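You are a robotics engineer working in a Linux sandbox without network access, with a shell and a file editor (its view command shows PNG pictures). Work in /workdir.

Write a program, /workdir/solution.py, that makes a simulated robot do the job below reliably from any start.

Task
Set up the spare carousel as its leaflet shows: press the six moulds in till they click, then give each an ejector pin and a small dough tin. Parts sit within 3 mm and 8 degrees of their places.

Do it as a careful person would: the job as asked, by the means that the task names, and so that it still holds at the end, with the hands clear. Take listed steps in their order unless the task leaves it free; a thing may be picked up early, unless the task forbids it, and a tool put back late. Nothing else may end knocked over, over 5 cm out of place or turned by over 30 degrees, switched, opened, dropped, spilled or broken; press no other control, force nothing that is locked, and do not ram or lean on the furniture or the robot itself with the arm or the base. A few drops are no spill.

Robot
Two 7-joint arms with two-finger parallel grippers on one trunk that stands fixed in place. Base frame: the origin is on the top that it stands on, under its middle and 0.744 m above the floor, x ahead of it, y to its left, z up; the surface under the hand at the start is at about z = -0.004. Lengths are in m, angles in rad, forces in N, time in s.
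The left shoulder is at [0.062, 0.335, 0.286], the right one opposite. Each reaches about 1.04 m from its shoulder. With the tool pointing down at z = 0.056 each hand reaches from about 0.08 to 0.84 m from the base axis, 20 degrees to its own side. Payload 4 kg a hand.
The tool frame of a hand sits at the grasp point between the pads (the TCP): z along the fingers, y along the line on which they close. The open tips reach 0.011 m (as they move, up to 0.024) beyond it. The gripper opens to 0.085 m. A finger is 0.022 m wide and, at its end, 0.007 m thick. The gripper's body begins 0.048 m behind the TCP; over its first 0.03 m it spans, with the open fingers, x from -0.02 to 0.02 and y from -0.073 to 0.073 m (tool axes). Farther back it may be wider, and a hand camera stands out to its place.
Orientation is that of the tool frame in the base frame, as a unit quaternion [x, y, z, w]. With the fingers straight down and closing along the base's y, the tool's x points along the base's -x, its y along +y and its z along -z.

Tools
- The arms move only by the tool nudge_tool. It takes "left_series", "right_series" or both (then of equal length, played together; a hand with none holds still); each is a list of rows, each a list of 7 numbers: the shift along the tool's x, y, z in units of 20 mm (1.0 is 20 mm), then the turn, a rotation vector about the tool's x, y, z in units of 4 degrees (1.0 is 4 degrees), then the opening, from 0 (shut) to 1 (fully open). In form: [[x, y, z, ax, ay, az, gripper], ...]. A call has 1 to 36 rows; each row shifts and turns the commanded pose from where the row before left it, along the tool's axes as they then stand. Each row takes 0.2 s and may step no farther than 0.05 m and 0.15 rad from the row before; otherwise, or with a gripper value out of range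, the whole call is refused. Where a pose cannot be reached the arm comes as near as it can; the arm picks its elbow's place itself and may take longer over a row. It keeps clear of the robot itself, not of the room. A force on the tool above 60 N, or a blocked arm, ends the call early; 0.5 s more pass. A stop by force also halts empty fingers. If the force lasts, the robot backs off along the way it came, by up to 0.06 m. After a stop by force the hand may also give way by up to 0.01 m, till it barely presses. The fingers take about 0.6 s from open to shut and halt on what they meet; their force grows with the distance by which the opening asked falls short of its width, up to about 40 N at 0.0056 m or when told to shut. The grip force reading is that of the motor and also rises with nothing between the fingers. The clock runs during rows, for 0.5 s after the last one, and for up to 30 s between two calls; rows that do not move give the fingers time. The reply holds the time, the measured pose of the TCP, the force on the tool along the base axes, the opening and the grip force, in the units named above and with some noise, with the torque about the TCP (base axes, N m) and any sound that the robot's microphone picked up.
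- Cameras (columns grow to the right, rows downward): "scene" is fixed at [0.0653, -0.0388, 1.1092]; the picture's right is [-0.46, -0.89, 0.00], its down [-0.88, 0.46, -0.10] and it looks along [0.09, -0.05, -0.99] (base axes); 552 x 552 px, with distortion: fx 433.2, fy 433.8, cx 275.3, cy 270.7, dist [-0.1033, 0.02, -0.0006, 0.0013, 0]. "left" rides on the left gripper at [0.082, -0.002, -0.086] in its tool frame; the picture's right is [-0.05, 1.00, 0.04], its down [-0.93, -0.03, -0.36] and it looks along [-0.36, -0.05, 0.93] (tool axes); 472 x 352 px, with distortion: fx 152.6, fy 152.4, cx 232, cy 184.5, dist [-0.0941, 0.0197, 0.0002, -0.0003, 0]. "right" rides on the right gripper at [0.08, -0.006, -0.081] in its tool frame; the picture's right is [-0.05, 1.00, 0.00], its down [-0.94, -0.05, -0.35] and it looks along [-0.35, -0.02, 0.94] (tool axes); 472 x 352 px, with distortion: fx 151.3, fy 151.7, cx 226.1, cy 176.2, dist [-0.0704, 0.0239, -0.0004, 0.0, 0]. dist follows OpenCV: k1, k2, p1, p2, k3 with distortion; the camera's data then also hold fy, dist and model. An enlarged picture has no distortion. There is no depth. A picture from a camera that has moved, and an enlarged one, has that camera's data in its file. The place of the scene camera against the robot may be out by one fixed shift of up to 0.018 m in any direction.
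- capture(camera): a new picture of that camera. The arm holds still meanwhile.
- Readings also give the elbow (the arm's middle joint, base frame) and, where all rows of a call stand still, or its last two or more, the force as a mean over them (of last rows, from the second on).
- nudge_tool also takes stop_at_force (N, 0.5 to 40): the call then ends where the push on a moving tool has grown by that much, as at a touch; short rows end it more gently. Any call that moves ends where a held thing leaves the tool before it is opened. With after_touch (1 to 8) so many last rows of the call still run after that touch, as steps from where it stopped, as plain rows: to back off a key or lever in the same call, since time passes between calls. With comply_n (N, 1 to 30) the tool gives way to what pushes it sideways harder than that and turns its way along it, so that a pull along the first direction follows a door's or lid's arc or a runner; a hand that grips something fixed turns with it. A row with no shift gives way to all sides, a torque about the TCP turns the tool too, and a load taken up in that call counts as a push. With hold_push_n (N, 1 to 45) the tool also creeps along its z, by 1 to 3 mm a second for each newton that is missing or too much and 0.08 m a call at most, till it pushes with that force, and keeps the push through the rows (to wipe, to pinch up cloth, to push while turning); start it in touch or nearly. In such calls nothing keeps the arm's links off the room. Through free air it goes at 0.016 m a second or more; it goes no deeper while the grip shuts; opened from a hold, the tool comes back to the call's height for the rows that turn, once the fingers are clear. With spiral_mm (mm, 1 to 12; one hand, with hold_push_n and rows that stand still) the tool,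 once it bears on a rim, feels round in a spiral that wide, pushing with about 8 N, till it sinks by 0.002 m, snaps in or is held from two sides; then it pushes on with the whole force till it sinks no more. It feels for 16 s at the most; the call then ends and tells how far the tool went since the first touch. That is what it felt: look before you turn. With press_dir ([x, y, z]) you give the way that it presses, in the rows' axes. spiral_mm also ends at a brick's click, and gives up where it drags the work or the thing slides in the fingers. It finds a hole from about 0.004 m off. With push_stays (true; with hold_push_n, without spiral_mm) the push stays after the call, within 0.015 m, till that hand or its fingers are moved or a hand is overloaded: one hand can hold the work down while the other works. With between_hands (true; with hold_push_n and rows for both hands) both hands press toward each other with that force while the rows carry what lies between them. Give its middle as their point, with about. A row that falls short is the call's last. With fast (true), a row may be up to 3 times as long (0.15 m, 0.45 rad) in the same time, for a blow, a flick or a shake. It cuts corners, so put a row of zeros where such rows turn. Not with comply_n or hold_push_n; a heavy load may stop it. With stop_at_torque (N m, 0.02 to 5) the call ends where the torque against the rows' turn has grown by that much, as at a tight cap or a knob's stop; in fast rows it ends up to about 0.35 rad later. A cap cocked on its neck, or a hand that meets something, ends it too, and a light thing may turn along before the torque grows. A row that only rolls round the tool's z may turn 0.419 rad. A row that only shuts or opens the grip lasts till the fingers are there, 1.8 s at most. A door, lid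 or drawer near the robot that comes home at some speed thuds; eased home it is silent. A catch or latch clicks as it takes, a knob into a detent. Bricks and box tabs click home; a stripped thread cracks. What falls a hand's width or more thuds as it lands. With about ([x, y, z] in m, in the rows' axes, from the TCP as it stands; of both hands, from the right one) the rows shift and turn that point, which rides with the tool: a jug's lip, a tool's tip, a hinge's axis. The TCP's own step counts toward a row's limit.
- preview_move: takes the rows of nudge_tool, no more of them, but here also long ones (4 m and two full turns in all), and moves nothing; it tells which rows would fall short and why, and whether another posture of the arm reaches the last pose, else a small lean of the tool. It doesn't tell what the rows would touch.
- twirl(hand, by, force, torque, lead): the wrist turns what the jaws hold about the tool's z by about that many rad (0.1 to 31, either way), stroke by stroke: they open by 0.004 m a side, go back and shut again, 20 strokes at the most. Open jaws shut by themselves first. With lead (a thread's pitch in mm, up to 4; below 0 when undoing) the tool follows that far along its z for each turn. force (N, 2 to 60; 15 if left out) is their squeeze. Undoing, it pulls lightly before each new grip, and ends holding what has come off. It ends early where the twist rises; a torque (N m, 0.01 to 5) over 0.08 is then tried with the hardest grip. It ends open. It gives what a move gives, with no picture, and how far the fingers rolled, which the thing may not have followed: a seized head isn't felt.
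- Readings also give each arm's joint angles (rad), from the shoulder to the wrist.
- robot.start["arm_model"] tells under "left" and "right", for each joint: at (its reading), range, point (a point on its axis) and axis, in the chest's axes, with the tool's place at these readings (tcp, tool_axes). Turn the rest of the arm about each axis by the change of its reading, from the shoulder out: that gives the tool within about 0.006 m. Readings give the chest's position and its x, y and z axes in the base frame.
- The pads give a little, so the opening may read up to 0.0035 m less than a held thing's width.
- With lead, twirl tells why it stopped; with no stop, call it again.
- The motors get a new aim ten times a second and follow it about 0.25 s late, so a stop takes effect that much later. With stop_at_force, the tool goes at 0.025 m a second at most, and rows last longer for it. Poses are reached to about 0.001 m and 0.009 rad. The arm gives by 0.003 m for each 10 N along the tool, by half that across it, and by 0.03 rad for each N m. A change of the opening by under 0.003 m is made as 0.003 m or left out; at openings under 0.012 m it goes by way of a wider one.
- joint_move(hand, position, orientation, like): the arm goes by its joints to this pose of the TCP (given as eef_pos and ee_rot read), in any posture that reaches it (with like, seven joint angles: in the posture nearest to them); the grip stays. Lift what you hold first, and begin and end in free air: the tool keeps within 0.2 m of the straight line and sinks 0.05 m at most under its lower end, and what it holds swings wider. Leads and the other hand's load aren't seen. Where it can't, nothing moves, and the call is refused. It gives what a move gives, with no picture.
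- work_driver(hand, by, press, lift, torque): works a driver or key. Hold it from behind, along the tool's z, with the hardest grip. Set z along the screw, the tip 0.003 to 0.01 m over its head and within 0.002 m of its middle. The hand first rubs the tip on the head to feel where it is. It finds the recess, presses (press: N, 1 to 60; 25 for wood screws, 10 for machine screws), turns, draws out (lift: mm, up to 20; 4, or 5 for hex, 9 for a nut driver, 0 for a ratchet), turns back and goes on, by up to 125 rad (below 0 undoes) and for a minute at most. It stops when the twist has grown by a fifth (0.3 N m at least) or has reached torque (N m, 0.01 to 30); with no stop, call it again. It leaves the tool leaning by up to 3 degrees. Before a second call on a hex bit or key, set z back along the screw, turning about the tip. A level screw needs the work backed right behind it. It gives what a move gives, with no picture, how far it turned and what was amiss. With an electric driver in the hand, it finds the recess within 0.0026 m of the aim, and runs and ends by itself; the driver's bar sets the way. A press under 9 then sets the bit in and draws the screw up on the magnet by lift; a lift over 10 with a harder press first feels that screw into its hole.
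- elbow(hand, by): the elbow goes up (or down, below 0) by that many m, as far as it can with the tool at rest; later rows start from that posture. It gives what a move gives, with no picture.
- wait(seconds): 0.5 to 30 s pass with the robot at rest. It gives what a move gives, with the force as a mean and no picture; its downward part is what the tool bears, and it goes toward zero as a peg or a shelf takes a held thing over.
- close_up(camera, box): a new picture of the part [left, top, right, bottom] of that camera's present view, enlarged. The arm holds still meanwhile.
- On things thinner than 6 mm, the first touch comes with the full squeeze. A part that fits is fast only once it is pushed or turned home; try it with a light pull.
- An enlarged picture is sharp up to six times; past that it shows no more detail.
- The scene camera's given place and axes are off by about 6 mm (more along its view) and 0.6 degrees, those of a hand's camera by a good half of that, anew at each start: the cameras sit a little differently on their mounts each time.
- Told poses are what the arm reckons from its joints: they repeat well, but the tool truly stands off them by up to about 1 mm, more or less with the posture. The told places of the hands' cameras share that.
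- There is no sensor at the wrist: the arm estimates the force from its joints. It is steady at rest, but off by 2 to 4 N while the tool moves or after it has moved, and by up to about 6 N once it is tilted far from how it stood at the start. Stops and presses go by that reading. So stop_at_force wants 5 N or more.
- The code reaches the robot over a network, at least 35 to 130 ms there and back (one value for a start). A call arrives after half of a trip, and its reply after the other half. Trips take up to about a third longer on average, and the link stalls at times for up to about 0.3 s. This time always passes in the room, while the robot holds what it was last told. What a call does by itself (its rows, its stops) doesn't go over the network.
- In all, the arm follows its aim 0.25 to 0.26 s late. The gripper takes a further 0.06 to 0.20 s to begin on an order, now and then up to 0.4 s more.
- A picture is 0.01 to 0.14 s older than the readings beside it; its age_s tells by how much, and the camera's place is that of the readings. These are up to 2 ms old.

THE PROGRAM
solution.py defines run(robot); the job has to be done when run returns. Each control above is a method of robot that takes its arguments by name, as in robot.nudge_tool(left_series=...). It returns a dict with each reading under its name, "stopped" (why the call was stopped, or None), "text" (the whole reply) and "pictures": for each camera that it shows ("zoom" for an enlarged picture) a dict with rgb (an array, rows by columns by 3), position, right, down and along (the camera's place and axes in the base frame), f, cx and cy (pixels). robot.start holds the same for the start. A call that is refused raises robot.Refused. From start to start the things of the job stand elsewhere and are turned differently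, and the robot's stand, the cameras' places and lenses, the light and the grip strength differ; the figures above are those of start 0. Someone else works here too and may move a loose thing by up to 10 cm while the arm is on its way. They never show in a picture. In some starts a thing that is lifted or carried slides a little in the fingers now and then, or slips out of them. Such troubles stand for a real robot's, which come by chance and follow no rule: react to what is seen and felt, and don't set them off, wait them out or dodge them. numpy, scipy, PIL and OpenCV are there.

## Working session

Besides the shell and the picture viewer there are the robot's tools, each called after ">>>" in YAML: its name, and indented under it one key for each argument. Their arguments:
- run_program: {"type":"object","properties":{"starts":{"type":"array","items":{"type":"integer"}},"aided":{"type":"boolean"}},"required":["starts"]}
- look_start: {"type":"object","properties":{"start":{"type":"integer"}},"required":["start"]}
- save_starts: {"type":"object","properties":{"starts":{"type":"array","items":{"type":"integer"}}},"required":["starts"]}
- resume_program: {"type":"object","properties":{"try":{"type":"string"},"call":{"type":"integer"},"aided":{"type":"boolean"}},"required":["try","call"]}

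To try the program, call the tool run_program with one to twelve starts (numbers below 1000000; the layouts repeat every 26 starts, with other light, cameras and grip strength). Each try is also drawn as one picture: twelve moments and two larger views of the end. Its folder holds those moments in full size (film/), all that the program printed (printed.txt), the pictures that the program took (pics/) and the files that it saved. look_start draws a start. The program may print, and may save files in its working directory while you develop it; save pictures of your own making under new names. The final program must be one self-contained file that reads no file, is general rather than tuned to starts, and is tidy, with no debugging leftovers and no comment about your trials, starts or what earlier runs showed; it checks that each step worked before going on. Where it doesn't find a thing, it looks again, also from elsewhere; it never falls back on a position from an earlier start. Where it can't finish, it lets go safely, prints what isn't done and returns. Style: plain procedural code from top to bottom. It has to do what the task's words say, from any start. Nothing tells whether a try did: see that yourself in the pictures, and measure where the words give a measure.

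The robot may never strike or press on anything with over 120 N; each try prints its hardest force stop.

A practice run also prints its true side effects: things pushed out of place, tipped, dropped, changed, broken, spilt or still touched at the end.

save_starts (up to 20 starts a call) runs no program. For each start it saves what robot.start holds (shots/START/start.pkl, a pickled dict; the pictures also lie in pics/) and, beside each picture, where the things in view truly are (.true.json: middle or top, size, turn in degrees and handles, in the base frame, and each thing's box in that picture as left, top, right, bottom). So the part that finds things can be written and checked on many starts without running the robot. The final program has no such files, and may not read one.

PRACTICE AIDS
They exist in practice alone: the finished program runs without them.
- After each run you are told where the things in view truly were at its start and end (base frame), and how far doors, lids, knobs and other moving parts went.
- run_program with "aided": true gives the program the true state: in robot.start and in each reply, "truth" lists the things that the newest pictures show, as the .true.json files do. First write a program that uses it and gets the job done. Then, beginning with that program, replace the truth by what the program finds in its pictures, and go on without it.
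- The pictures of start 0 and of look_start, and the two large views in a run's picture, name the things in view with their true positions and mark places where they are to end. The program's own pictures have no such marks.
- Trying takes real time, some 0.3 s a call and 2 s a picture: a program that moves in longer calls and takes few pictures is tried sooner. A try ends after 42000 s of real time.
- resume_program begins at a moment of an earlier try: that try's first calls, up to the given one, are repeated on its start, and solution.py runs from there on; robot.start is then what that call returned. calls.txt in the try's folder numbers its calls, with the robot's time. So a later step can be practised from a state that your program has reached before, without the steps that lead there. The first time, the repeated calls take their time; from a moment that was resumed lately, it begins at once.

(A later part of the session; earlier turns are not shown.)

View /workdir/dev/v/b.png

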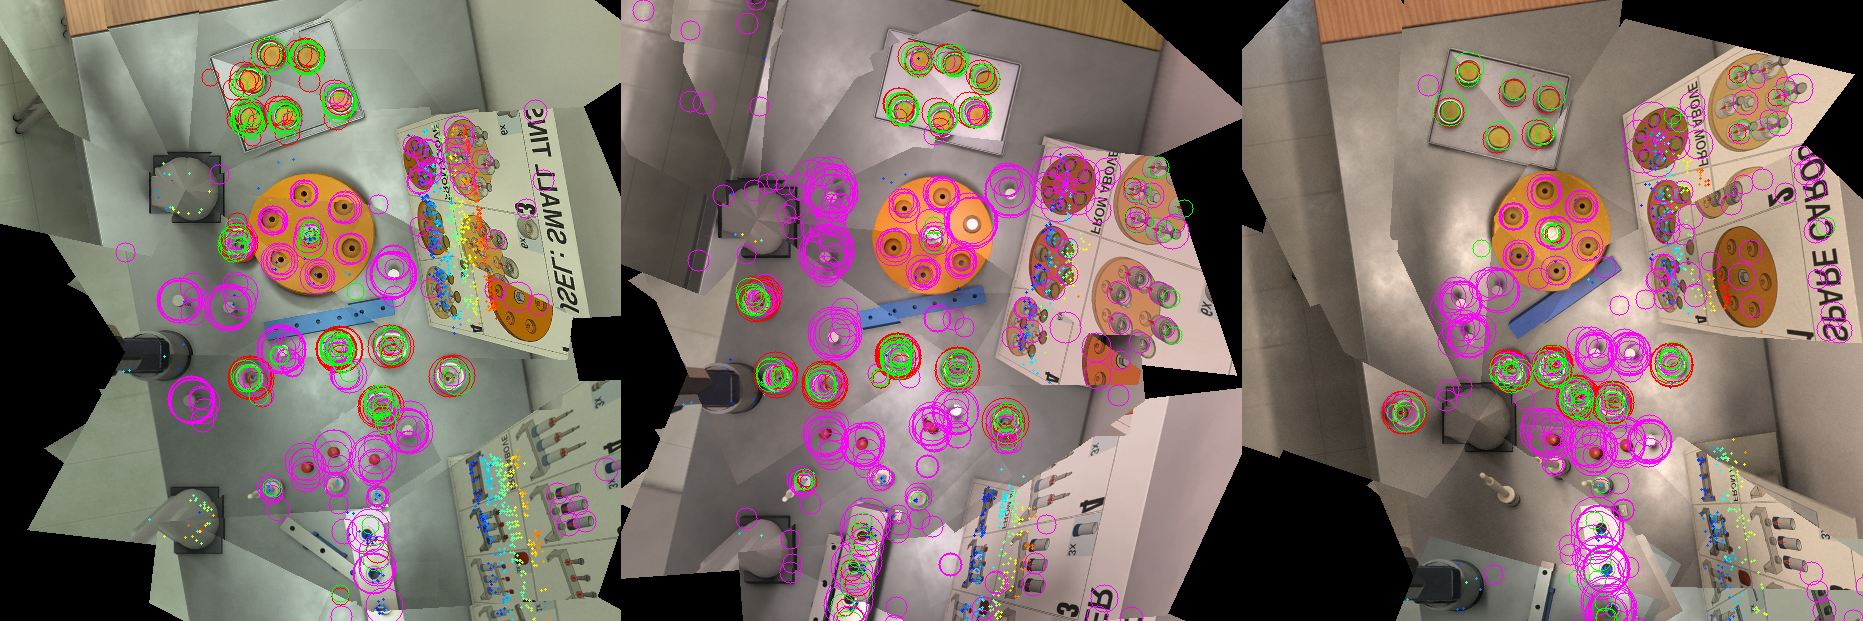

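```bash
cd /workdir && ls -la . dev runs && cat dev/p1_head.py dev/p2_vision.py
```

```text
.:
total 40
drwxr-xr-x  7 agent agent 4096 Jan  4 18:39 .
drwxr-xr-x 22 root  root  4096 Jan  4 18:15 ..
drwxr-xr-x  3 agent agent 4096 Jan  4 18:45 dev
drwxr-xr-x  2 agent agent 4096 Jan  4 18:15 pics
drwxr-xr-x  8 agent agent 4096 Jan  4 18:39 runs
drwxr-xr-x 48 agent agent 4096 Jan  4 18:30 shots
-rw-r--r--  1 agent agent 6232 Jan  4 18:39 solution.py
drwxr-xr-x  3 agent agent 4096 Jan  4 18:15 start0

dev:
total 96
drwxr-xr-x 3 agent agent  4096 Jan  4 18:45 .
drwxr-xr-x 7 agent agent  4096 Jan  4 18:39 ..
-rw-r--r-- 1 agent agent  3536 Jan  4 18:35 base.py
-rw-r--r-- 1 agent agent    45 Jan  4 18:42 build.sh
-rw-r--r-- 1 agent agent   622 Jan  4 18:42 cal.py
-rw-r--r-- 1 agent agent   883 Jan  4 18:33 k0.py
-rw-r--r-- 1 agent agent   580 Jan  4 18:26 m.py
-rw-r--r-- 1 agent agent  1361 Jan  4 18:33 meas0.py
-rw-r--r-- 1 agent agent   791 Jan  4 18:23 mont.py
-rw-r--r-- 1 agent agent  1066 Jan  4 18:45 p1_head.py
-rw-r--r-- 1 agent agent 13668 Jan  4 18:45 p2_vision.py
-rw-r--r-- 1 agent agent  2406 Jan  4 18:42 prof.py
-rw-r--r-- 1 agent agent  2814 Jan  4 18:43 prof2.py
-rw-r--r-- 1 agent agent 14734 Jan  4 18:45 sol.py
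-rw-r--r-- 1 agent agent  1447 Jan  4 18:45 sv0.py
-rw-r--r-- 1 agent agent  1038 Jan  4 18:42 t.py
-rw-r--r-- 1 agent agent   692 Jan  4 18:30 tr.py
drwxr-xr-x 2 agent agent  4096 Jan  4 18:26 v

runs:
total 32
drwxr-xr-x 8 agent agent 4096 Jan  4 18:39 .
drwxr-xr-x 7 agent agent 4096 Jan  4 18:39 ..
drwxr-xr-x 4 agent agent 4096 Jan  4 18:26 003_start0
drwxr-xr-x 4 agent agent 4096 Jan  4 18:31 005_start0
drwxr-xr-x 4 agent agent 4096 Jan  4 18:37 006_start0
drwxr-xr-x 4 agent agent 4096 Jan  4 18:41 007_start0
drwxr-xr-x 4 agent agent 4096 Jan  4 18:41 007_start16
drwxr-xr-x 4 agent agent 4096 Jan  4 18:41 007_start7
"""Set up the spare carousel: six moulds pressed in, then a pin in each, then a tin in each."""
from functools import lru_cache
from itertools import product
from types import SimpleNamespace

import cv2
import numpy as np
from scipy.optimize import least_squares
from scipy.spatial.transform import Rotation

UP = np.array([0.0, 0.0, 1.0])

# Half cross-sections (radius, height from the top, in mm) of the kit at scale 1.
PROFILES = {
    "mould": [(23.8, 0), (26.8, 0), (28.3, -1.5), (28.3, -24.4), (18, -24.4), (18, -33.2), (4.4, -33.2),
              (4.4, -18.5), (7.8, -15.4), (12.1, -15.4), (12.1, -10.4), (17.1, -10.4)],
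    "pin": [(0, 0), (10.9, 0), (11.4, -0.5), (11.4, -4.9), (3.8, -4.9), (3.8, -35), (1.9, -37), (0, -37)],
    "tin": [(0, -3), (23.5, 0), (25.6, 0), (0, -16.6)],
    "seat": [(20, 0), (100, 0), (100, -16.6), (5.85, -16.6), (5.85, -8.9), (18.5, -8.9), (18.5, -1.5)],
}


def unit(vectors):
    return vectors / np.maximum(np.linalg.norm(vectors, axis=-1, keepdims=True), 1e-12)
SEAT_CIRCLE = 0.0845
DISC_RADIUS = 0.121
DISC_TOP = 0.045


# ---------------------------------------------------------------- pictures

def as_picture(data, hand=None):
    """A picture with its camera, in the form that the functions below use."""
    axes = np.column_stack([data["right"], data["down"], data["along"]])
    axes = Rotation.from_matrix(axes).as_matrix()
    place = np.array(data["position"], float)
    return SimpleNamespace(
        rgb=np.ascontiguousarray(data["rgb"], np.uint8), hand=hand, edges={},
        told=(place, axes), place=place, axes=axes,
        focal=np.array([data["f"], data.get("fy", data["f"])], float),
        middle=np.array([data["cx"], data["cy"]], float),
        dist=np.array(data.get("dist", np.zeros(5)), float))


def correct(pic, error):
    """Apply a mounting error (shift and rotation vector, camera axes) to a picture's camera."""
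    place, axes = pic.told
    pic.place = place + axes @ error[:3]
    pic.axes = axes @ Rotation.from_rotvec(error[3:]).as_matrix()
    return pic


def project(pic, points):
    """Pixels of points in the base frame; far outside the picture for what is behind it."""
    local = (points - pic.place) @ pic.axes
    flat = local[..., :2] / np.maximum(local[..., 2:], 1e-3)
    square = np.minimum((flat ** 2).sum(-1, keepdims=True), 16.0)
    pixels = pic.middle + pic.focal * flat * (1 + pic.dist[0] * square + pic.dist[1] * square ** 2)
    return np.where(square < 9.0, pixels, -1e3)


def rays(pic, pixels):
    """Unit directions of pixels in the base frame."""
    flat = ((np.asarray(pixels, float) - pic.middle) / pic.focal).reshape(-1, 1, 2)
    flat = cv2.undistortPointsIter(flat, np.eye(3), pic.dist, None, None,
                                   (cv2.TERM_CRITERIA_COUNT, 30, 0))[:, 0]
    return unit(np.column_stack([flat, np.ones(len(flat))]) @ pic.axes.T)


def sample(image, pixels):
    """Interpolated values of an image at an array (rows, columns, 2) of pixels; 0 outside."""
    return cv2.remap(image, pixels.astype(np.float32), None, cv2.INTER_LINEAR)


def in_view(pic, points, margin=0):
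    pixels = project(pic, points)
    size = np.array(pic.rgb.shape[1::-1]) - 1
    return ((pixels >= margin) & (pixels <= size - margin)).all(-1)


def level_grid(centre, half, step):
    """A square of points on the level plane through centre."""
    offsets = np.arange(-half, half + step / 2, step)
    x, y = np.meshgrid(offsets, offsets)
    return np.asarray(centre) + np.stack([x, y, 0 * x], -1)


def edge_field(rgb, floor=1.0):
    """Edge directions as doubled angles, of length near 1 on any clear edge, faint or strong."""
    smooth = cv2.GaussianBlur(rgb.astype(np.float32), (0, 0), 0.9)
    gx = cv2.Sobel(smooth, -1, 1, 0, scale=0.125)
    gy = cv2.Sobel(smooth, -1, 0, 1, scale=0.125)
    power = (gx * gx + gy * gy).mean(-1)
    norm = cv2.dilate(power, np.ones((3, 3))) + floor + 2 * np.quantile(power, 0.3)
    return np.stack([(gx * gx - gy * gy).mean(-1), (2 * gx * gy).mean(-1)], -1) / norm[..., None]


def edge_support(pic, points, tangents, blur=0):
    """For rows of model edge points: how well the picture shows an edge along each, up to 1."""
    if 0 not in pic.edges:
        pic.edges[0] = edge_field(pic.rgb)
    if blur not in pic.edges:
        pic.edges[blur] = cv2.GaussianBlur(pic.edges[0], (0, 0), blur)
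    pixels = project(pic, points)
    along = unit(project(pic, points + 1e-4 * tangents) - pixels)
    field = sample(pic.edges[blur], pixels)
    return (field[..., 0] * (along[..., 1] ** 2 - along[..., 0] ** 2)
            - field[..., 1] * 2 * along[..., 0] * along[..., 1])


# ---------------------------------------------------------------- round things in pictures

@lru_cache(maxsize=None)
def visible_edges(kind, degrees, distance):
    """Edge points and tangents of a round thing, seen from its +x side, so far off its axis."""
    profile = np.array(PROFILES[kind], float)
    solid = np.zeros((500, 1400), np.uint8)
    cv2.fillPoly(solid, [np.round(profile * [10, -10] + [0, 50]).astype(np.int32)], 1)
    solid = cv2.erode(solid, np.ones((3, 3), np.uint8))
    eye = distance * np.array([np.sin(np.radians(degrees)), 0, np.cos(np.radians(degrees))])
    points, tangents = [], []
    for (radius, height), (next_radius, next_height) in zip(profile, np.roll(profile, -1, 0)):
        if not 0 < radius < 50:
            continue
        angles = np.linspace(0, 2 * np.pi, 16 + 2 * int(radius), endpoint=False)
        points += [[radius * np.cos(a), radius * np.sin(a), height] for a in angles]
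        tangents += [[-np.sin(a), np.cos(a), 0] for a in angles]
        if radius == next_radius and next_height < height and eye[0] > 1.5 * radius:
            near = radius * radius / eye[0]
            for h in np.arange(next_height + 1, height - 0.5, 1.5 * distance / eye[0]):
                points += [[near, side * np.sqrt(radius ** 2 - near ** 2), h] for side in (-1, 1)]
                tangents += [[0, 0, 1]] * 2
    points, tangents = np.array(points), np.array(tangents)
    sight = points[:, None] + unit(eye - points)[:, None] * np.arange(0.5, 60, 0.5)[:, None]
    cells = np.stack([10 * np.hypot(sight[..., 0], sight[..., 1]), 50 - 10 * sight[..., 2]], -1)
    seen = ~sample(solid, np.round(cells)).any(1)
    return points[seen] / 1000, tangents[seen]


def match(pic, kind, scale, tops, axes, view, blur=0):
    """The share of a round thing's edges that the picture shows, for each of some poses."""
    points, tangents = visible_edges(kind, *view)
    tops, axes = np.broadcast_arrays(np.atleast_2d(tops), np.atleast_2d(axes))
    across = unit(np.cross(axes, pic.place - tops + 1e-7))
    frames = np.stack([np.cross(across, axes), across, axes], 1)
    return edge_support(pic, tops[:, None] + scale * points @ frames, tangents @ frames, blur).mean(1)


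def view_of(pic, top, axis):
    """Angle off a thing's axis (degrees) and distance (mm) of the camera, coarsely."""
    sight = pic.place - top
    degrees = np.degrees(np.arccos(np.clip(unit(sight) @ axis, -1, 1)))
    return 3 * round(degrees / 3), 30 * max(3, round(np.linalg.norm(sight) / 0.03))


def climb(score, start, steps, rounds):
    """Pattern search for the highest score; score takes rows of parameters."""
    best, steps = np.array(start, float), np.array(steps, float)
    moves = np.array(list(product(*[(0, -1, 1) if step else (0,) for step in steps])))
    moves = moves[np.abs(moves).sum(1) <= 3]
    for _ in range(60):
        values = score(best + moves * steps)
        best = best + moves[values.argmax()] * steps
        if values.argmax() == 0:
            steps, rounds = steps / 2, rounds - 1
            if rounds == 0:
                break
    return best, values.max()


def fit_upright(pic, kind, scale, guess, reach):
    """The middle of the top of an upright round thing at the height of guess, and its match."""
    pixel = (guess - pic.place) @ pic.axes[:, 2] / pic.focal[0]
    step = max(1.5 * pixel, 0.0008, reach / 30)
    tops = level_grid(guess, reach, step).reshape(-1, 3)
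    rough = match(pic, kind, scale, tops, UP, view_of(pic, guess, UP), round(0.5 * step / pixel))
    found = []
    for _ in range(4):
        start = tops[rough.argmax()]
        rough[np.linalg.norm(tops - start, axis=1) < 1.5 * step] = -1
        view = view_of(pic, start, UP)
        found.append(climb(lambda rows: match(pic, kind, scale, rows, UP, view),
                           start, [step / 2, step / 2, 0], 4))
    return max(found, key=lambda item: item[1])


def ring_map(pic, grid, radii):
    """For each point of a level grid: how complete the circles of these radii around it are."""
    step = grid[0, 1, 0] - grid[0, 0, 0]
    middle = grid.mean((0, 1))
    shrink = step * pic.focal[0] / np.linalg.norm(middle - pic.place)
    rgb = cv2.GaussianBlur(pic.rgb, (0, 0), 0.35 * shrink) if shrink > 1.5 else pic.rgb
    top = cv2.remap(rgb, project(pic, grid).astype(np.float32), None, cv2.INTER_CUBIC,
                    borderMode=cv2.BORDER_REPLICATE)
    field = edge_field(top, 0.5) * in_view(pic, grid, 1)[..., None]
    size = int(max(radii) / step) + 2
    y, x = np.mgrid[-size:size + 1, -size:size + 1]
    ring = sum(np.maximum(0, 1 - abs(np.hypot(x, y) - radius / step)) for radius in radii)
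    kernel = ring / ring.sum() * np.exp(2j * np.arctan2(y, x))
    return cv2.filter2D(field[..., 0], -1, kernel.real) + cv2.filter2D(field[..., 1], -1, kernel.imag)


# ---------------------------------------------------------------- the carousel in pictures

def find_disc(pics):
    """The rough middle of the orange disc, where these pictures agree on it, and their agreement."""
    grid = level_grid([0.3, 0, DISC_TOP], 1.2, 0.005)
    orange, seen = np.zeros(grid.shape[:2]), np.full(grid.shape[:2], 0.5)
    for pic in pics:
        hue, saturation, value = cv2.split(cv2.cvtColor(pic.rgb, cv2.COLOR_RGB2HSV))
        pixels = project(pic, grid)
        orange += sample(np.float32((hue > 4) & (hue < 32) & (saturation > 110) & (value > 70)), pixels)
        seen += sample(np.float32(value > 55), pixels)
    radius = np.hypot(*np.mgrid[-33:34, -33:34]) * 0.005 / DISC_RADIUS
    inside, around = radius < 0.95, (radius > 1.1) & (radius < 1.35)
    score = cv2.filter2D(orange / seen, -1, inside / inside.sum() - around / around.sum())
    return grid[np.unravel_index(score.argmax(), score.shape)], score.max()


def seat_places(middle, turn, scale):
    """The six seats of a disc (or of arrays of discs)."""
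    angles = np.asarray(turn)[..., None] + np.arange(6) * np.pi / 3
    ring = np.stack([np.cos(angles), np.sin(angles), 0 * angles], -1)
    return np.asarray(middle)[..., None, :] + SEAT_CIRCLE * np.asarray(scale)[..., None, None] * ring


def sight_seats(pic, middle, reach):
    """The pixels of the empty seats in a picture of the whole disc."""
    grid = level_grid(middle, DISC_RADIUS + reach, 0.0012)
    rings = np.max([ring_map(pic, grid, [radius]) for radius in (0.0175, 0.019, 0.0205, 0.022)], 0)
    rings = cv2.dilate(rings, np.ones((5, 5)))
    middles = level_grid(middle, reach, 0.002).reshape(-1, 3)
    best = (-1, None, None)
    for turn, scale in product(np.radians(np.arange(0, 60, 2)), np.arange(0.88, 1.17, 0.02)):
        seats = seat_places(middles, turn, scale)
        score = sample(rings, (seats - grid[0, 0])[..., :2] / 0.0012).mean(1)
        best = max(best, (score.max(), seats[score.argmax()], scale), key=lambda item: item[0])
    _, seats, scale = best
    for reach in (0.005, 0.001):
        fits = [fit_upright(pic, "seat", scale, seat, reach) for seat in seats]
        seats = np.array([top for top, _ in fits])
        good = np.array([share > 0.35 for _, share in fits])
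        sides = np.linalg.norm(seats - np.roll(seats, 1, 0), axis=1)[good & np.roll(good, 1)]
        scale = sides.mean() / SEAT_CIRCLE if len(sides) else scale
    return project(pic, seats[good])


def adjust_camera(sightings, middle, known_scale=None):
    """The camera's mounting error and the disc that best explain the seats seen from several sides."""
    def on_disc(pic, pixels, error, height):
        directions = rays(correct(pic, error), pixels)
        return pic.place + directions * (height - pic.place[2]) / directions[:, 2:]

    def misses(x):
        seats = seat_places(x[6:9], x[9], x[10])
        points = np.vstack([on_disc(pic, pixels, x[:6], x[8]) for pic, pixels in sightings])
        offsets = points[:, None, :2] - seats[:, :2]
        return offsets[np.arange(len(points)), np.linalg.norm(offsets, axis=2).argmin(1)].ravel()

    def residuals(x):
        size = (x[10] - known_scale) / 0.002 if known_scale else 0
        return np.r_[misses(x) / 0.0005, x[:3] / 0.006, x[3:6] / 0.01, size]

    first = on_disc(*max(sightings, key=lambda item: len(item[1])), np.zeros(6), middle[2])
    circle = np.linalg.lstsq(np.c_[2 * first[:, :2], np.ones(len(first))],
                             (first[:, :2] ** 2).sum(1), rcond=None)[0]
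    spoke = first[0, :2] - circle[:2]
    start = np.r_[np.zeros(6), circle[:2], middle[2], np.arctan2(spoke[1], spoke[0]),
                  np.linalg.norm(spoke) / SEAT_CIRCLE]
    x = least_squares(residuals, start, loss="soft_l1", f_scale=2.0, x_scale=0.01).x
    return x[:6], x[6:9], x[9], x[10], np.sqrt(np.mean(misses(x) ** 2))


# ---------------------------------------------------------------- the bench in pictures

def raised_points(first, second):
    """Points in space that two pictures, taken a short way apart, both show."""
    one, two = (cv2.cvtColor(pic.rgb, cv2.COLOR_RGB2GRAY) for pic in (first, second))
    corners = cv2.goodFeaturesToTrack(one, 2500, 0.004, 3)
    if corners is None:
        return np.zeros((0, 3))
    flow = cv2.DISOpticalFlow_create(cv2.DISOPTICAL_FLOW_PRESET_MEDIUM).calc(one, two, None)
    options = dict(winSize=(9, 9), maxLevel=1, flags=cv2.OPTFLOW_USE_INITIAL_FLOW)
    there, found, _ = cv2.calcOpticalFlowPyrLK(one, two, corners, corners + sample(flow, corners), **options)
    window = np.array(list(product(range(-3, 4), repeat=2)))
    patches = [sample(np.float32(image), pixels + window) for image, pixels in ((one, corners), (two, there))]
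    patches = [unit(patch - patch.mean(1, keepdims=True)) for patch in patches]
    a, b = rays(first, corners), rays(second, there)
    normal = np.cross(a, b)
    length = (np.cross(second.place - first.place, b) * normal).sum(1) / ((normal ** 2).sum(1) + 1e-12)
    points = first.place + a * length[:, None]
    miss = np.linalg.norm(project(second, points) - there[:, 0], axis=1)
    return points[(found[:, 0] > 0) & (miss < 0.4) & (length > 0.1) & (length < 0.62)
                  & ((patches[0] * patches[1]).sum(1) > 0.9)]
```

```bash
cd /workdir && cat dev/base.py dev/t.py dev/cal.py dev/sv0.py dev/tr.py dev/m.py dev/build.sh; cat solution.py | tail -90
```

```text
import numpy as np, cv2, pickle
from scipy.spatial.transform import Rotation as Rot
DOWN=np.array([[-1.,0,0],[0,1,0],[0,0,-1]])
def down(yaw=0.,tilt=0.):
    return Rot.from_euler('z',yaw).as_matrix()@DOWN@Rot.from_euler('y',tilt).as_matrix()
def pose(r,h):
    return np.array(r[h+'_eef_pos']),Rot.from_quat(r[h+'_ee_rot']).as_matrix()
def rows_to(p0,R0,p1,R1,g,step=0.04,turn=0.13):
    rv=Rot.from_matrix(R0.T@R1).as_rotvec()
    n=int(max(1,np.ceil(np.linalg.norm(p1-p0)/step),np.ceil(np.linalg.norm(rv)/turn)))
    out=[];R=R0
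    for i in range(n):
        d=R.T@(p1-p0)/n
        out.append([*(d/0.02),*(np.degrees(rv/n)/4),g]);R=R@Rot.from_rotvec(rv/n).as_matrix()
    return [[float(x) for x in r] for r in out]
S={}
def go(robot,h,p,R,g=1.,step=0.04,**kw):
    p0,R0=pose(S['r'],h)
    rows=rows_to(p0,R0,np.array(p,float),R,g,step)
    for i in range(0,len(rows),36):
        S['r']=robot.nudge_tool(**{h+'_series':rows[i:i+36]},**kw)
    p1,R1=pose(S['r'],h)
    print('go',h,np.round(p,4),'err mm',np.round((p1-p)*1000,2),np.round(np.degrees(Rot.from_matrix(R.T@R1).as_rotvec()),2),S['r']['stopped'],'t',S['r']['t'],'F',S['r'][h+'_wrist_force'],'op',S['r'][h+'_opening'],S['r'][h+'_grasp_force'],list(S['r'].get('pictures',{})))
    return S['r']
def project(c,P):
    d=np.asarray(P,float)-c['position']; z=d@c['along']; x=d@c['right']/z; y=d@c['down']/z
    if 'dist' in c:
        k1,k2,p1,p2,k3=c['dist']; r2=x*x+y*y; s=1+k1*r2+k2*r2*r2
        x,y=x*s+2*p1*x*y+p2*(r2+2*x*x),y*s+p1*(r2+2*y*y)+2*p2*x*y
    return np.stack([c['cx']+c['f']*x,c['cy']+c.get('fy',c['f'])*y],-1)
def zoom(robot,h,c,P,half):
    u,v=project(c,P); w=half*c['f']/((np.array(P)-c['position'])@c['along'])
    H,W=c['rgb'].shape[:2]
    b=[u-w*W/H,v-w,u+w*W/H,v+w]
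    try:
        r=robot.close_up(camera=h,box=[int(round(x)) for x in b]); print('zoom',P,np.round(b),r['text'])
        return r['pictures']['zoom']
    except robot.Refused as e: print('refused',e)
def posture(h,p,R):
    s=1 if h=='right' else -1
    w=np.array(p)-0.3095*R[:,2]-[0.0602,-0.33*s,0.2859]
    az=np.arctan2(w[1],w[0]); r=np.hypot(w[0],w[1]); d=np.linalg.norm(w); a,b=0.4208,0.3143
    q4=np.arccos(np.clip((d*d-a*a-b*b)/(2*a*b),-1,1)); q2=np.arctan2(r,w[2])-np.arctan2(b*np.sin(q4),a+b*np.cos(q4))
    M=Rot.from_euler('ZY',[az,q2+q4]).as_matrix().T@R@np.diag([-1,-1,1])
    e=Rot.from_matrix(M).as_euler('ZYZ')
    return np.array([s*az,q2,0,q4,-s*e[0],e[1],-s*e[2]])
def extra(r):
    skip=('t:','left_','right_','chest','left joints','right joints')
    x=[l for l in r['text'].split('\n') if not l.startswith(skip)]
    if x: print('    >>',x)
def jm(robot,h,p,R):
    q=posture(h,p,R); t0=S['r']['t']
    S['r']=r=robot.joint_move(hand=h,position=[float(x) for x in p],orientation=Rot.from_matrix(R).as_quat().tolist(),like=q.tolist())
    p1,R1=pose(r,h)
    print('jm',h,np.round(q,2),np.round(np.array(r[h+'_joint angles'])-q,3),'err',np.round((p1-p)*1000,2),np.round(np.degrees(Rot.from_matrix(R.T@R1).as_rotvec()),2),'dt',round(r['t']-t0,1)); extra(r)
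    return r
def nudge(robot,h,rows,**kw):
    S['r']=r=robot.nudge_tool(**{h+'_series':rows},**kw)
    print('nudge',kw,r['t'],r[h+'_eef_pos'],r[h+'_ee_rot'],'F',r[h+'_wrist_force'],'op',r[h+'_opening'],r[h+'_grasp_force']); extra(r)
    return r
def shot(robot,h,P,half):
    c=dict(robot.start['pictures'][h]); p0,R0=pose(robot.start,h); p1,R1=pose(S['r'],h); D=R1@R0.T
    c['position']=p1+D@(c['position']-p0)
    for k in ('right','down','along'): c[k]=D@c[k]
    return zoom(robot,h,c,P,half)
import sys,json,glob,os,time,pickle
sys.path.insert(0,'/workdir/dev'); os.system('sh /workdir/dev/build.sh')
import sol as S
from sol import *
np.set_printoptions(precision=4,suppress=True,linewidth=170)
def load(f,hand=None):
    f=f[:-4] if f.endswith('.png') else f
    c=json.load(open(f+'.json')); c['rgb']=cv2.imread(f+'.png')[:,:,::-1].copy(); p=as_picture(c,hand); p.name=f.split('/')[-1]; return p
def draw(pic,kind,scale,top,axis=UP,im=None,k=2,col=(0,0,255)):
    if im is None: im=cv2.resize(pic.rgb[:,:,::-1],None,fx=k,fy=k,interpolation=cv2.INTER_CUBIC)
    pts,_=visible_edges(kind,*view_of(pic,top,axis)); ac=unit(np.cross(axis,pic.place-top)); F=np.stack([np.cross(ac,axis),ac,axis])
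    for u in project(pic,top+scale*pts@F): cv2.circle(im,tuple(int(x) for x in np.round(((u+.5)*k-.5)*8)),6,col,-1,cv2.LINE_AA,3)
    return im
def mont(ims,cols,out='dev/v/b.png'):
    ims=list(ims)
    while len(ims)%cols: ims.append(ims[0]*0)
    cv2.imwrite(out,np.vstack([np.hstack(ims[i:i+cols]) for i in range(0,len(ims),cols)]))
from t import *
for i in sorted(int(x) for x in os.listdir('shots')):
    s=pickle.load(open(f'shots/{i}/start.pkl','rb'))
    c,sc=find_disc([as_picture(p) for p in s['pictures'].values()]); print('%d(%d): %.3f %.3f %.2f'%(i,i%26,c[0],c[1],sc),end=' | ')
print()
for d in sys.argv[1:]:
    fs=sorted(glob.glob(d+'/pics/*.png'))
    C,_=find_disc([load(f) for f in fs[:3]])
    t0=time.time()
    sg=[(p,sight_seats(p,C,0.035)) for p in map(load,fs[-5:])]; print(d,[len(x[1]) for x in sg],time.time()-t0)
    print(adjust_camera(sg,C)); print(adjust_camera(sg[:2]+sg[3:],C)); print(adjust_camera(sg[:3],C),time.time()-t0)
from t import *
ims=[]
for d,tz,sc in (('runs/007_start0',-.004,1),('runs/007_start7',-.01,.965),('runs/007_start16',-.004,.95)):
    fs=sorted(glob.glob(d+'/pics/*.png'))[3:-5]
    full=[load(f) for f in fs if 'zoom' not in f]; zs=[load(f) for f in fs if 'zoom' in f]
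    P=np.vstack([raised_points(a,b) for a,b in zip(full,full[1:]) if 0.03<np.linalg.norm(a.place-b.place)<0.04])
    C,_=find_disc(full)
    g=level_grid([C[0],C[1]+.15,tz+.03],0.62,0.002)
    im=np.zeros(g.shape,np.uint8);best=np.full(g.shape[:2],9.)
    for p in zs:
        w=np.linalg.norm((g-p.place)[...,:2],axis=-1)+9*~in_view(p,g); m=w<best; best[m]=w[m]; im[m]=sample(p.rgb,project(p,g))[m][:,::-1]
    for q in P[P[:,2]>tz+0.055]:
        u=(q-g[0,0])[:2]/0.002; c=cv2.applyColorMap(np.uint8([[min(255,q[2]/.3*255)]]),cv2.COLORMAP_JET)[0,0]
        cv2.circle(im,(int(u[0]),int(u[1])),1,tuple(int(x) for x in c),-1)
    for kind,h,radii,col,thr in (('mould',.033,[.0238,.0275],(0,0,255),.3),('pin',.037,[.0112],(255,0,255),.35),('tin',.0205,[.0232,.0256],(0,255,0),.3)):
        for p in zs:
            r=rays(p,[[236,176]])[0]; mid=p.place+r*(tz+h*sc-p.place[2])/r[2]
            G=level_grid(mid,0.34,0.0012); m=ring_map(p,G,np.array(radii)*sc)
            for i,j in zip(*np.nonzero((m==cv2.dilate(m,np.ones((15,15))))&(m>thr))):
                u=(G[i,j]-g[0,0])[:2]/0.002; cv2.circle(im,(int(u[0]),int(u[1])),int(m[i,j]*30),col,1)
    ims.append(im)
mont(ims,3)
import json,glob,sys,pickle
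for i in sys.argv[1:]:
    T={}
    for f in glob.glob(f'shots/{i}/pics/*.true.json'):
        for t in json.load(open(f))['things']:
            T[(t['name'],tuple(t['centre']))]=t
    s=pickle.load(open(f'shots/{i}/start.pkl','rb'))
    print('---',i,s['left_eef_pos'],s['right_eef_pos'],s['pictures']['scene']['position'],s['pictures']['left']['f'],s['pictures']['right']['f'])
    names=sorted(set(k[0] for k in T))
    for n in names:
        L=[t for k,t in T.items() if k[0]==n]
        print(n[-5:],len(L),L[0]['size'],set(tuple(t['foot_top_z']) for t in L),set(t['tilt'] for t in L),' '.join('%d,%d'%(t['centre'][0]*1000,t['centre'][1]*1000) for t in L))
import sys,cv2,numpy as np
out=sys.argv[1]; cols=int(sys.argv[2]); W=int(sys.argv[3]); fs=sys.argv[4:]
ims=[]
for f in fs:
    im=cv2.imread(f); im=cv2.resize(im,(W,int(im.shape[0]*W/im.shape[1])),interpolation=cv2.INTER_CUBIC if W>im.shape[1] else cv2.INTER_AREA)
    cv2.putText(im,f.split('/')[-1][:-4],(3,14),0,0.5,(0,0,255),1); ims.append(im)
H=max(i.shape[0] for i in ims)
ims=[np.vstack([i,np.zeros((H-i.shape[0],W,3),np.uint8)]) for i in ims]
while len(ims)%cols: ims.append(ims[0]*0)
cv2.imwrite(out,np.vstack([np.hstack(ims[i:i+cols]) for i in range(0,len(ims),cols)]))
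cd /workdir; cat dev/p[0-9]*.py > dev/sol.py
        x,y=x*s+2*p1*x*y+p2*(r2+2*x*x),y*s+p1*(r2+2*y*y)+2*p2*x*y
    return np.stack([c['cx']+c['f']*x,c['cy']+c.get('fy',c['f'])*y],-1)
def zoom(robot,h,c,P,half):
    u,v=project(c,P); w=half*c['f']/((np.array(P)-c['position'])@c['along'])
    H,W=c['rgb'].shape[:2]
    b=[u-w*W/H,v-w,u+w*W/H,v+w]
    try:
        r=robot.close_up(camera=h,box=[int(round(x)) for x in b]); print('zoom',P,np.round(b),r['text'])
        return r['pictures']['zoom']
    except robot.Refused as e: print('refused',e)
def posture(h,p,R):
    s=1 if h=='right' else -1
    w=np.array(p)-0.3095*R[:,2]-[0.0602,-0.33*s,0.2859]
    az=np.arctan2(w[1],w[0]); r=np.hypot(w[0],w[1]); d=np.linalg.norm(w); a,b=0.4208,0.3143
    q4=np.arccos(np.clip((d*d-a*a-b*b)/(2*a*b),-1,1)); q2=np.arctan2(r,w[2])-np.arctan2(b*np.sin(q4),a+b*np.cos(q4))
    M=Rot.from_euler('ZY',[az,q2+q4]).as_matrix().T@R@np.diag([-1,-1,1])
    e=Rot.from_matrix(M).as_euler('ZYZ')
    return np.array([s*az,q2,0,q4,-s*e[0],e[1],-s*e[2]])
def extra(r):
    skip=('t:','left_','right_','chest','left joints','right joints')
    x=[l for l in r['text'].split('\n') if not l.startswith(skip)]
    if x: print('    >>',x)
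def jm(robot,h,p,R):
    q=posture(h,p,R); t0=S['r']['t']
    S['r']=r=robot.joint_move(hand=h,position=[float(x) for x in p],orientation=Rot.from_matrix(R).as_quat().tolist(),like=q.tolist())
    p1,R1=pose(r,h)
    print('jm',h,np.round(q,2),np.round(np.array(r[h+'_joint angles'])-q,3),'err',np.round((p1-p)*1000,2),np.round(np.degrees(Rot.from_matrix(R.T@R1).as_rotvec()),2),'dt',round(r['t']-t0,1)); extra(r)
    return r
def nudge(robot,h,rows,**kw):
    S['r']=r=robot.nudge_tool(**{h+'_series':rows},**kw)
    print('nudge',kw,r['t'],r[h+'_eef_pos'],r[h+'_ee_rot'],'F',r[h+'_wrist_force'],'op',r[h+'_opening'],r[h+'_grasp_force']); extra(r)
    return r
def shot(robot,h,P,half):
    c=dict(robot.start['pictures'][h]); p0,R0=pose(robot.start,h); p1,R1=pose(S['r'],h); D=R1@R0.T
    c['position']=p1+D@(c['position']-p0)
    for k in ('right','down','along'): c[k]=D@c[k]
    return zoom(robot,h,c,P,half)
def station(h,az,r=0.42,z=0.37,side=1):
    s=1 if h=='right' else -1
    a=np.radians(az)*s
    return np.array([0.06+r*np.cos(a),-0.33*s+r*np.sin(a),z]),down(a+s*side*np.pi/2)
def cam_now(robot,h):
    c=dict(robot.start['pictures'][h]); p0,R0=pose(robot.start,h); p1,R1=pose(S['r'],h); D=R1@R0.T
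    c['position']=p1+D@(c['position']-p0)
    for k in ('right','down','along'): c[k]=D@c[k]
    return c
def tile(robot,h,P,half):
    c=cam_now(robot,h); u,v=project(c,P); H,W=c['rgb'].shape[:2]
    w=min(half*c['f']/((np.array(P)-c['position'])@c['along']),H/2); ww=w*W/H
    u=np.clip(u,ww,W-ww); v=np.clip(v,w,H-w)
    return robot.close_up(camera=h,box=[int(round(x)) for x in (u-ww,v-w,u+ww,v+w)])['pictures']['zoom']
def find_disc(pics):
    X,Y=np.meshgrid(np.arange(-0.3,1.0,0.005),np.arange(-1.3,1.3,0.005),indexing='ij'); P=np.stack([X,Y,X*0+0.04],-1)
    n=X*0+0.5; o=X*0
    for c in pics:
        hsv=cv2.cvtColor(c['rgb'],cv2.COLOR_RGB2HSV)
        m=((hsv[...,0]>5)&(hsv[...,0]<30)&(hsv[...,1]>120)&(hsv[...,2]>70)).astype(np.float32); ok=(hsv[...,2]>55).astype(np.float32)
        uv=project(c,P).astype(np.float32); uv[(P-c['position'])@c['along']<0.1]=-9
        o+=cv2.remap(m,uv,None,1); n+=cv2.remap(ok,uv,None,1)
    r=np.hypot(*np.mgrid[-33:34,-33:34])*0.005; a=r<0.115; b=(r>0.135)&(r<0.165)
    sc=cv2.filter2D(o/n,-1,a/a.sum()-b/b.sum()); i=np.unravel_index(sc.argmax(),sc.shape)
    print('disc',P[i],sc[i]); return P[i]
def run(robot):
    S['r']=robot.start
    pics=list(robot.start['pictures'].values())
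    for h in ('left','right'):
        s=1 if h=='right' else -1
        p,R=pose(S['r'],h); b=np.array([0.06,-0.33*s]); d=p[:2]-b; d*=min(1,0.45/np.linalg.norm(d))
        go(robot,h,[*(b+d),0.37],R)
    jm(robot,'right',*station('right',-80,0.3))
    for h,azs in (('left',(60,30,0,-30)),('right',(60,30,0,-30,-60,-90,-120,-165))):
        s=1 if h=='right' else -1
        for az in azs:
            p,R=station(h,az); jm(robot,h,p,R)
            pics.append(robot.capture(camera=h)['pictures'][h])
            for k in (-0.17,0.17):
                P=p+R@[-0.02,k,0]; P[2]=0.03
                tile(robot,h,P,0.19)
            if az>=-90:
                nudge(robot,h,[[0,1.8*s,0,0,0,0,1]]); robot.capture(camera=h)
        if h=='left': jm(robot,'left',*station('left',-80,0.3))
    C=find_disc(pics); h='right'
    a=np.arctan2(C[1]+0.33,C[0]-0.06)
    jm(robot,h,*station(h,np.degrees(a)))
    for dy,t in ((1.57,0.3),(1.57,-0.25),(0,0),(-1.57,-0.25),(-1.57,0.3)):
        R=down(a+dy,t); p=C-R@[0.02,0,0.19]
        try: jm(robot,h,p,R)
        except robot.Refused as e: print('refused',e); continue
        tile(robot,h,C,0.125)
    print('.'*1500)
```

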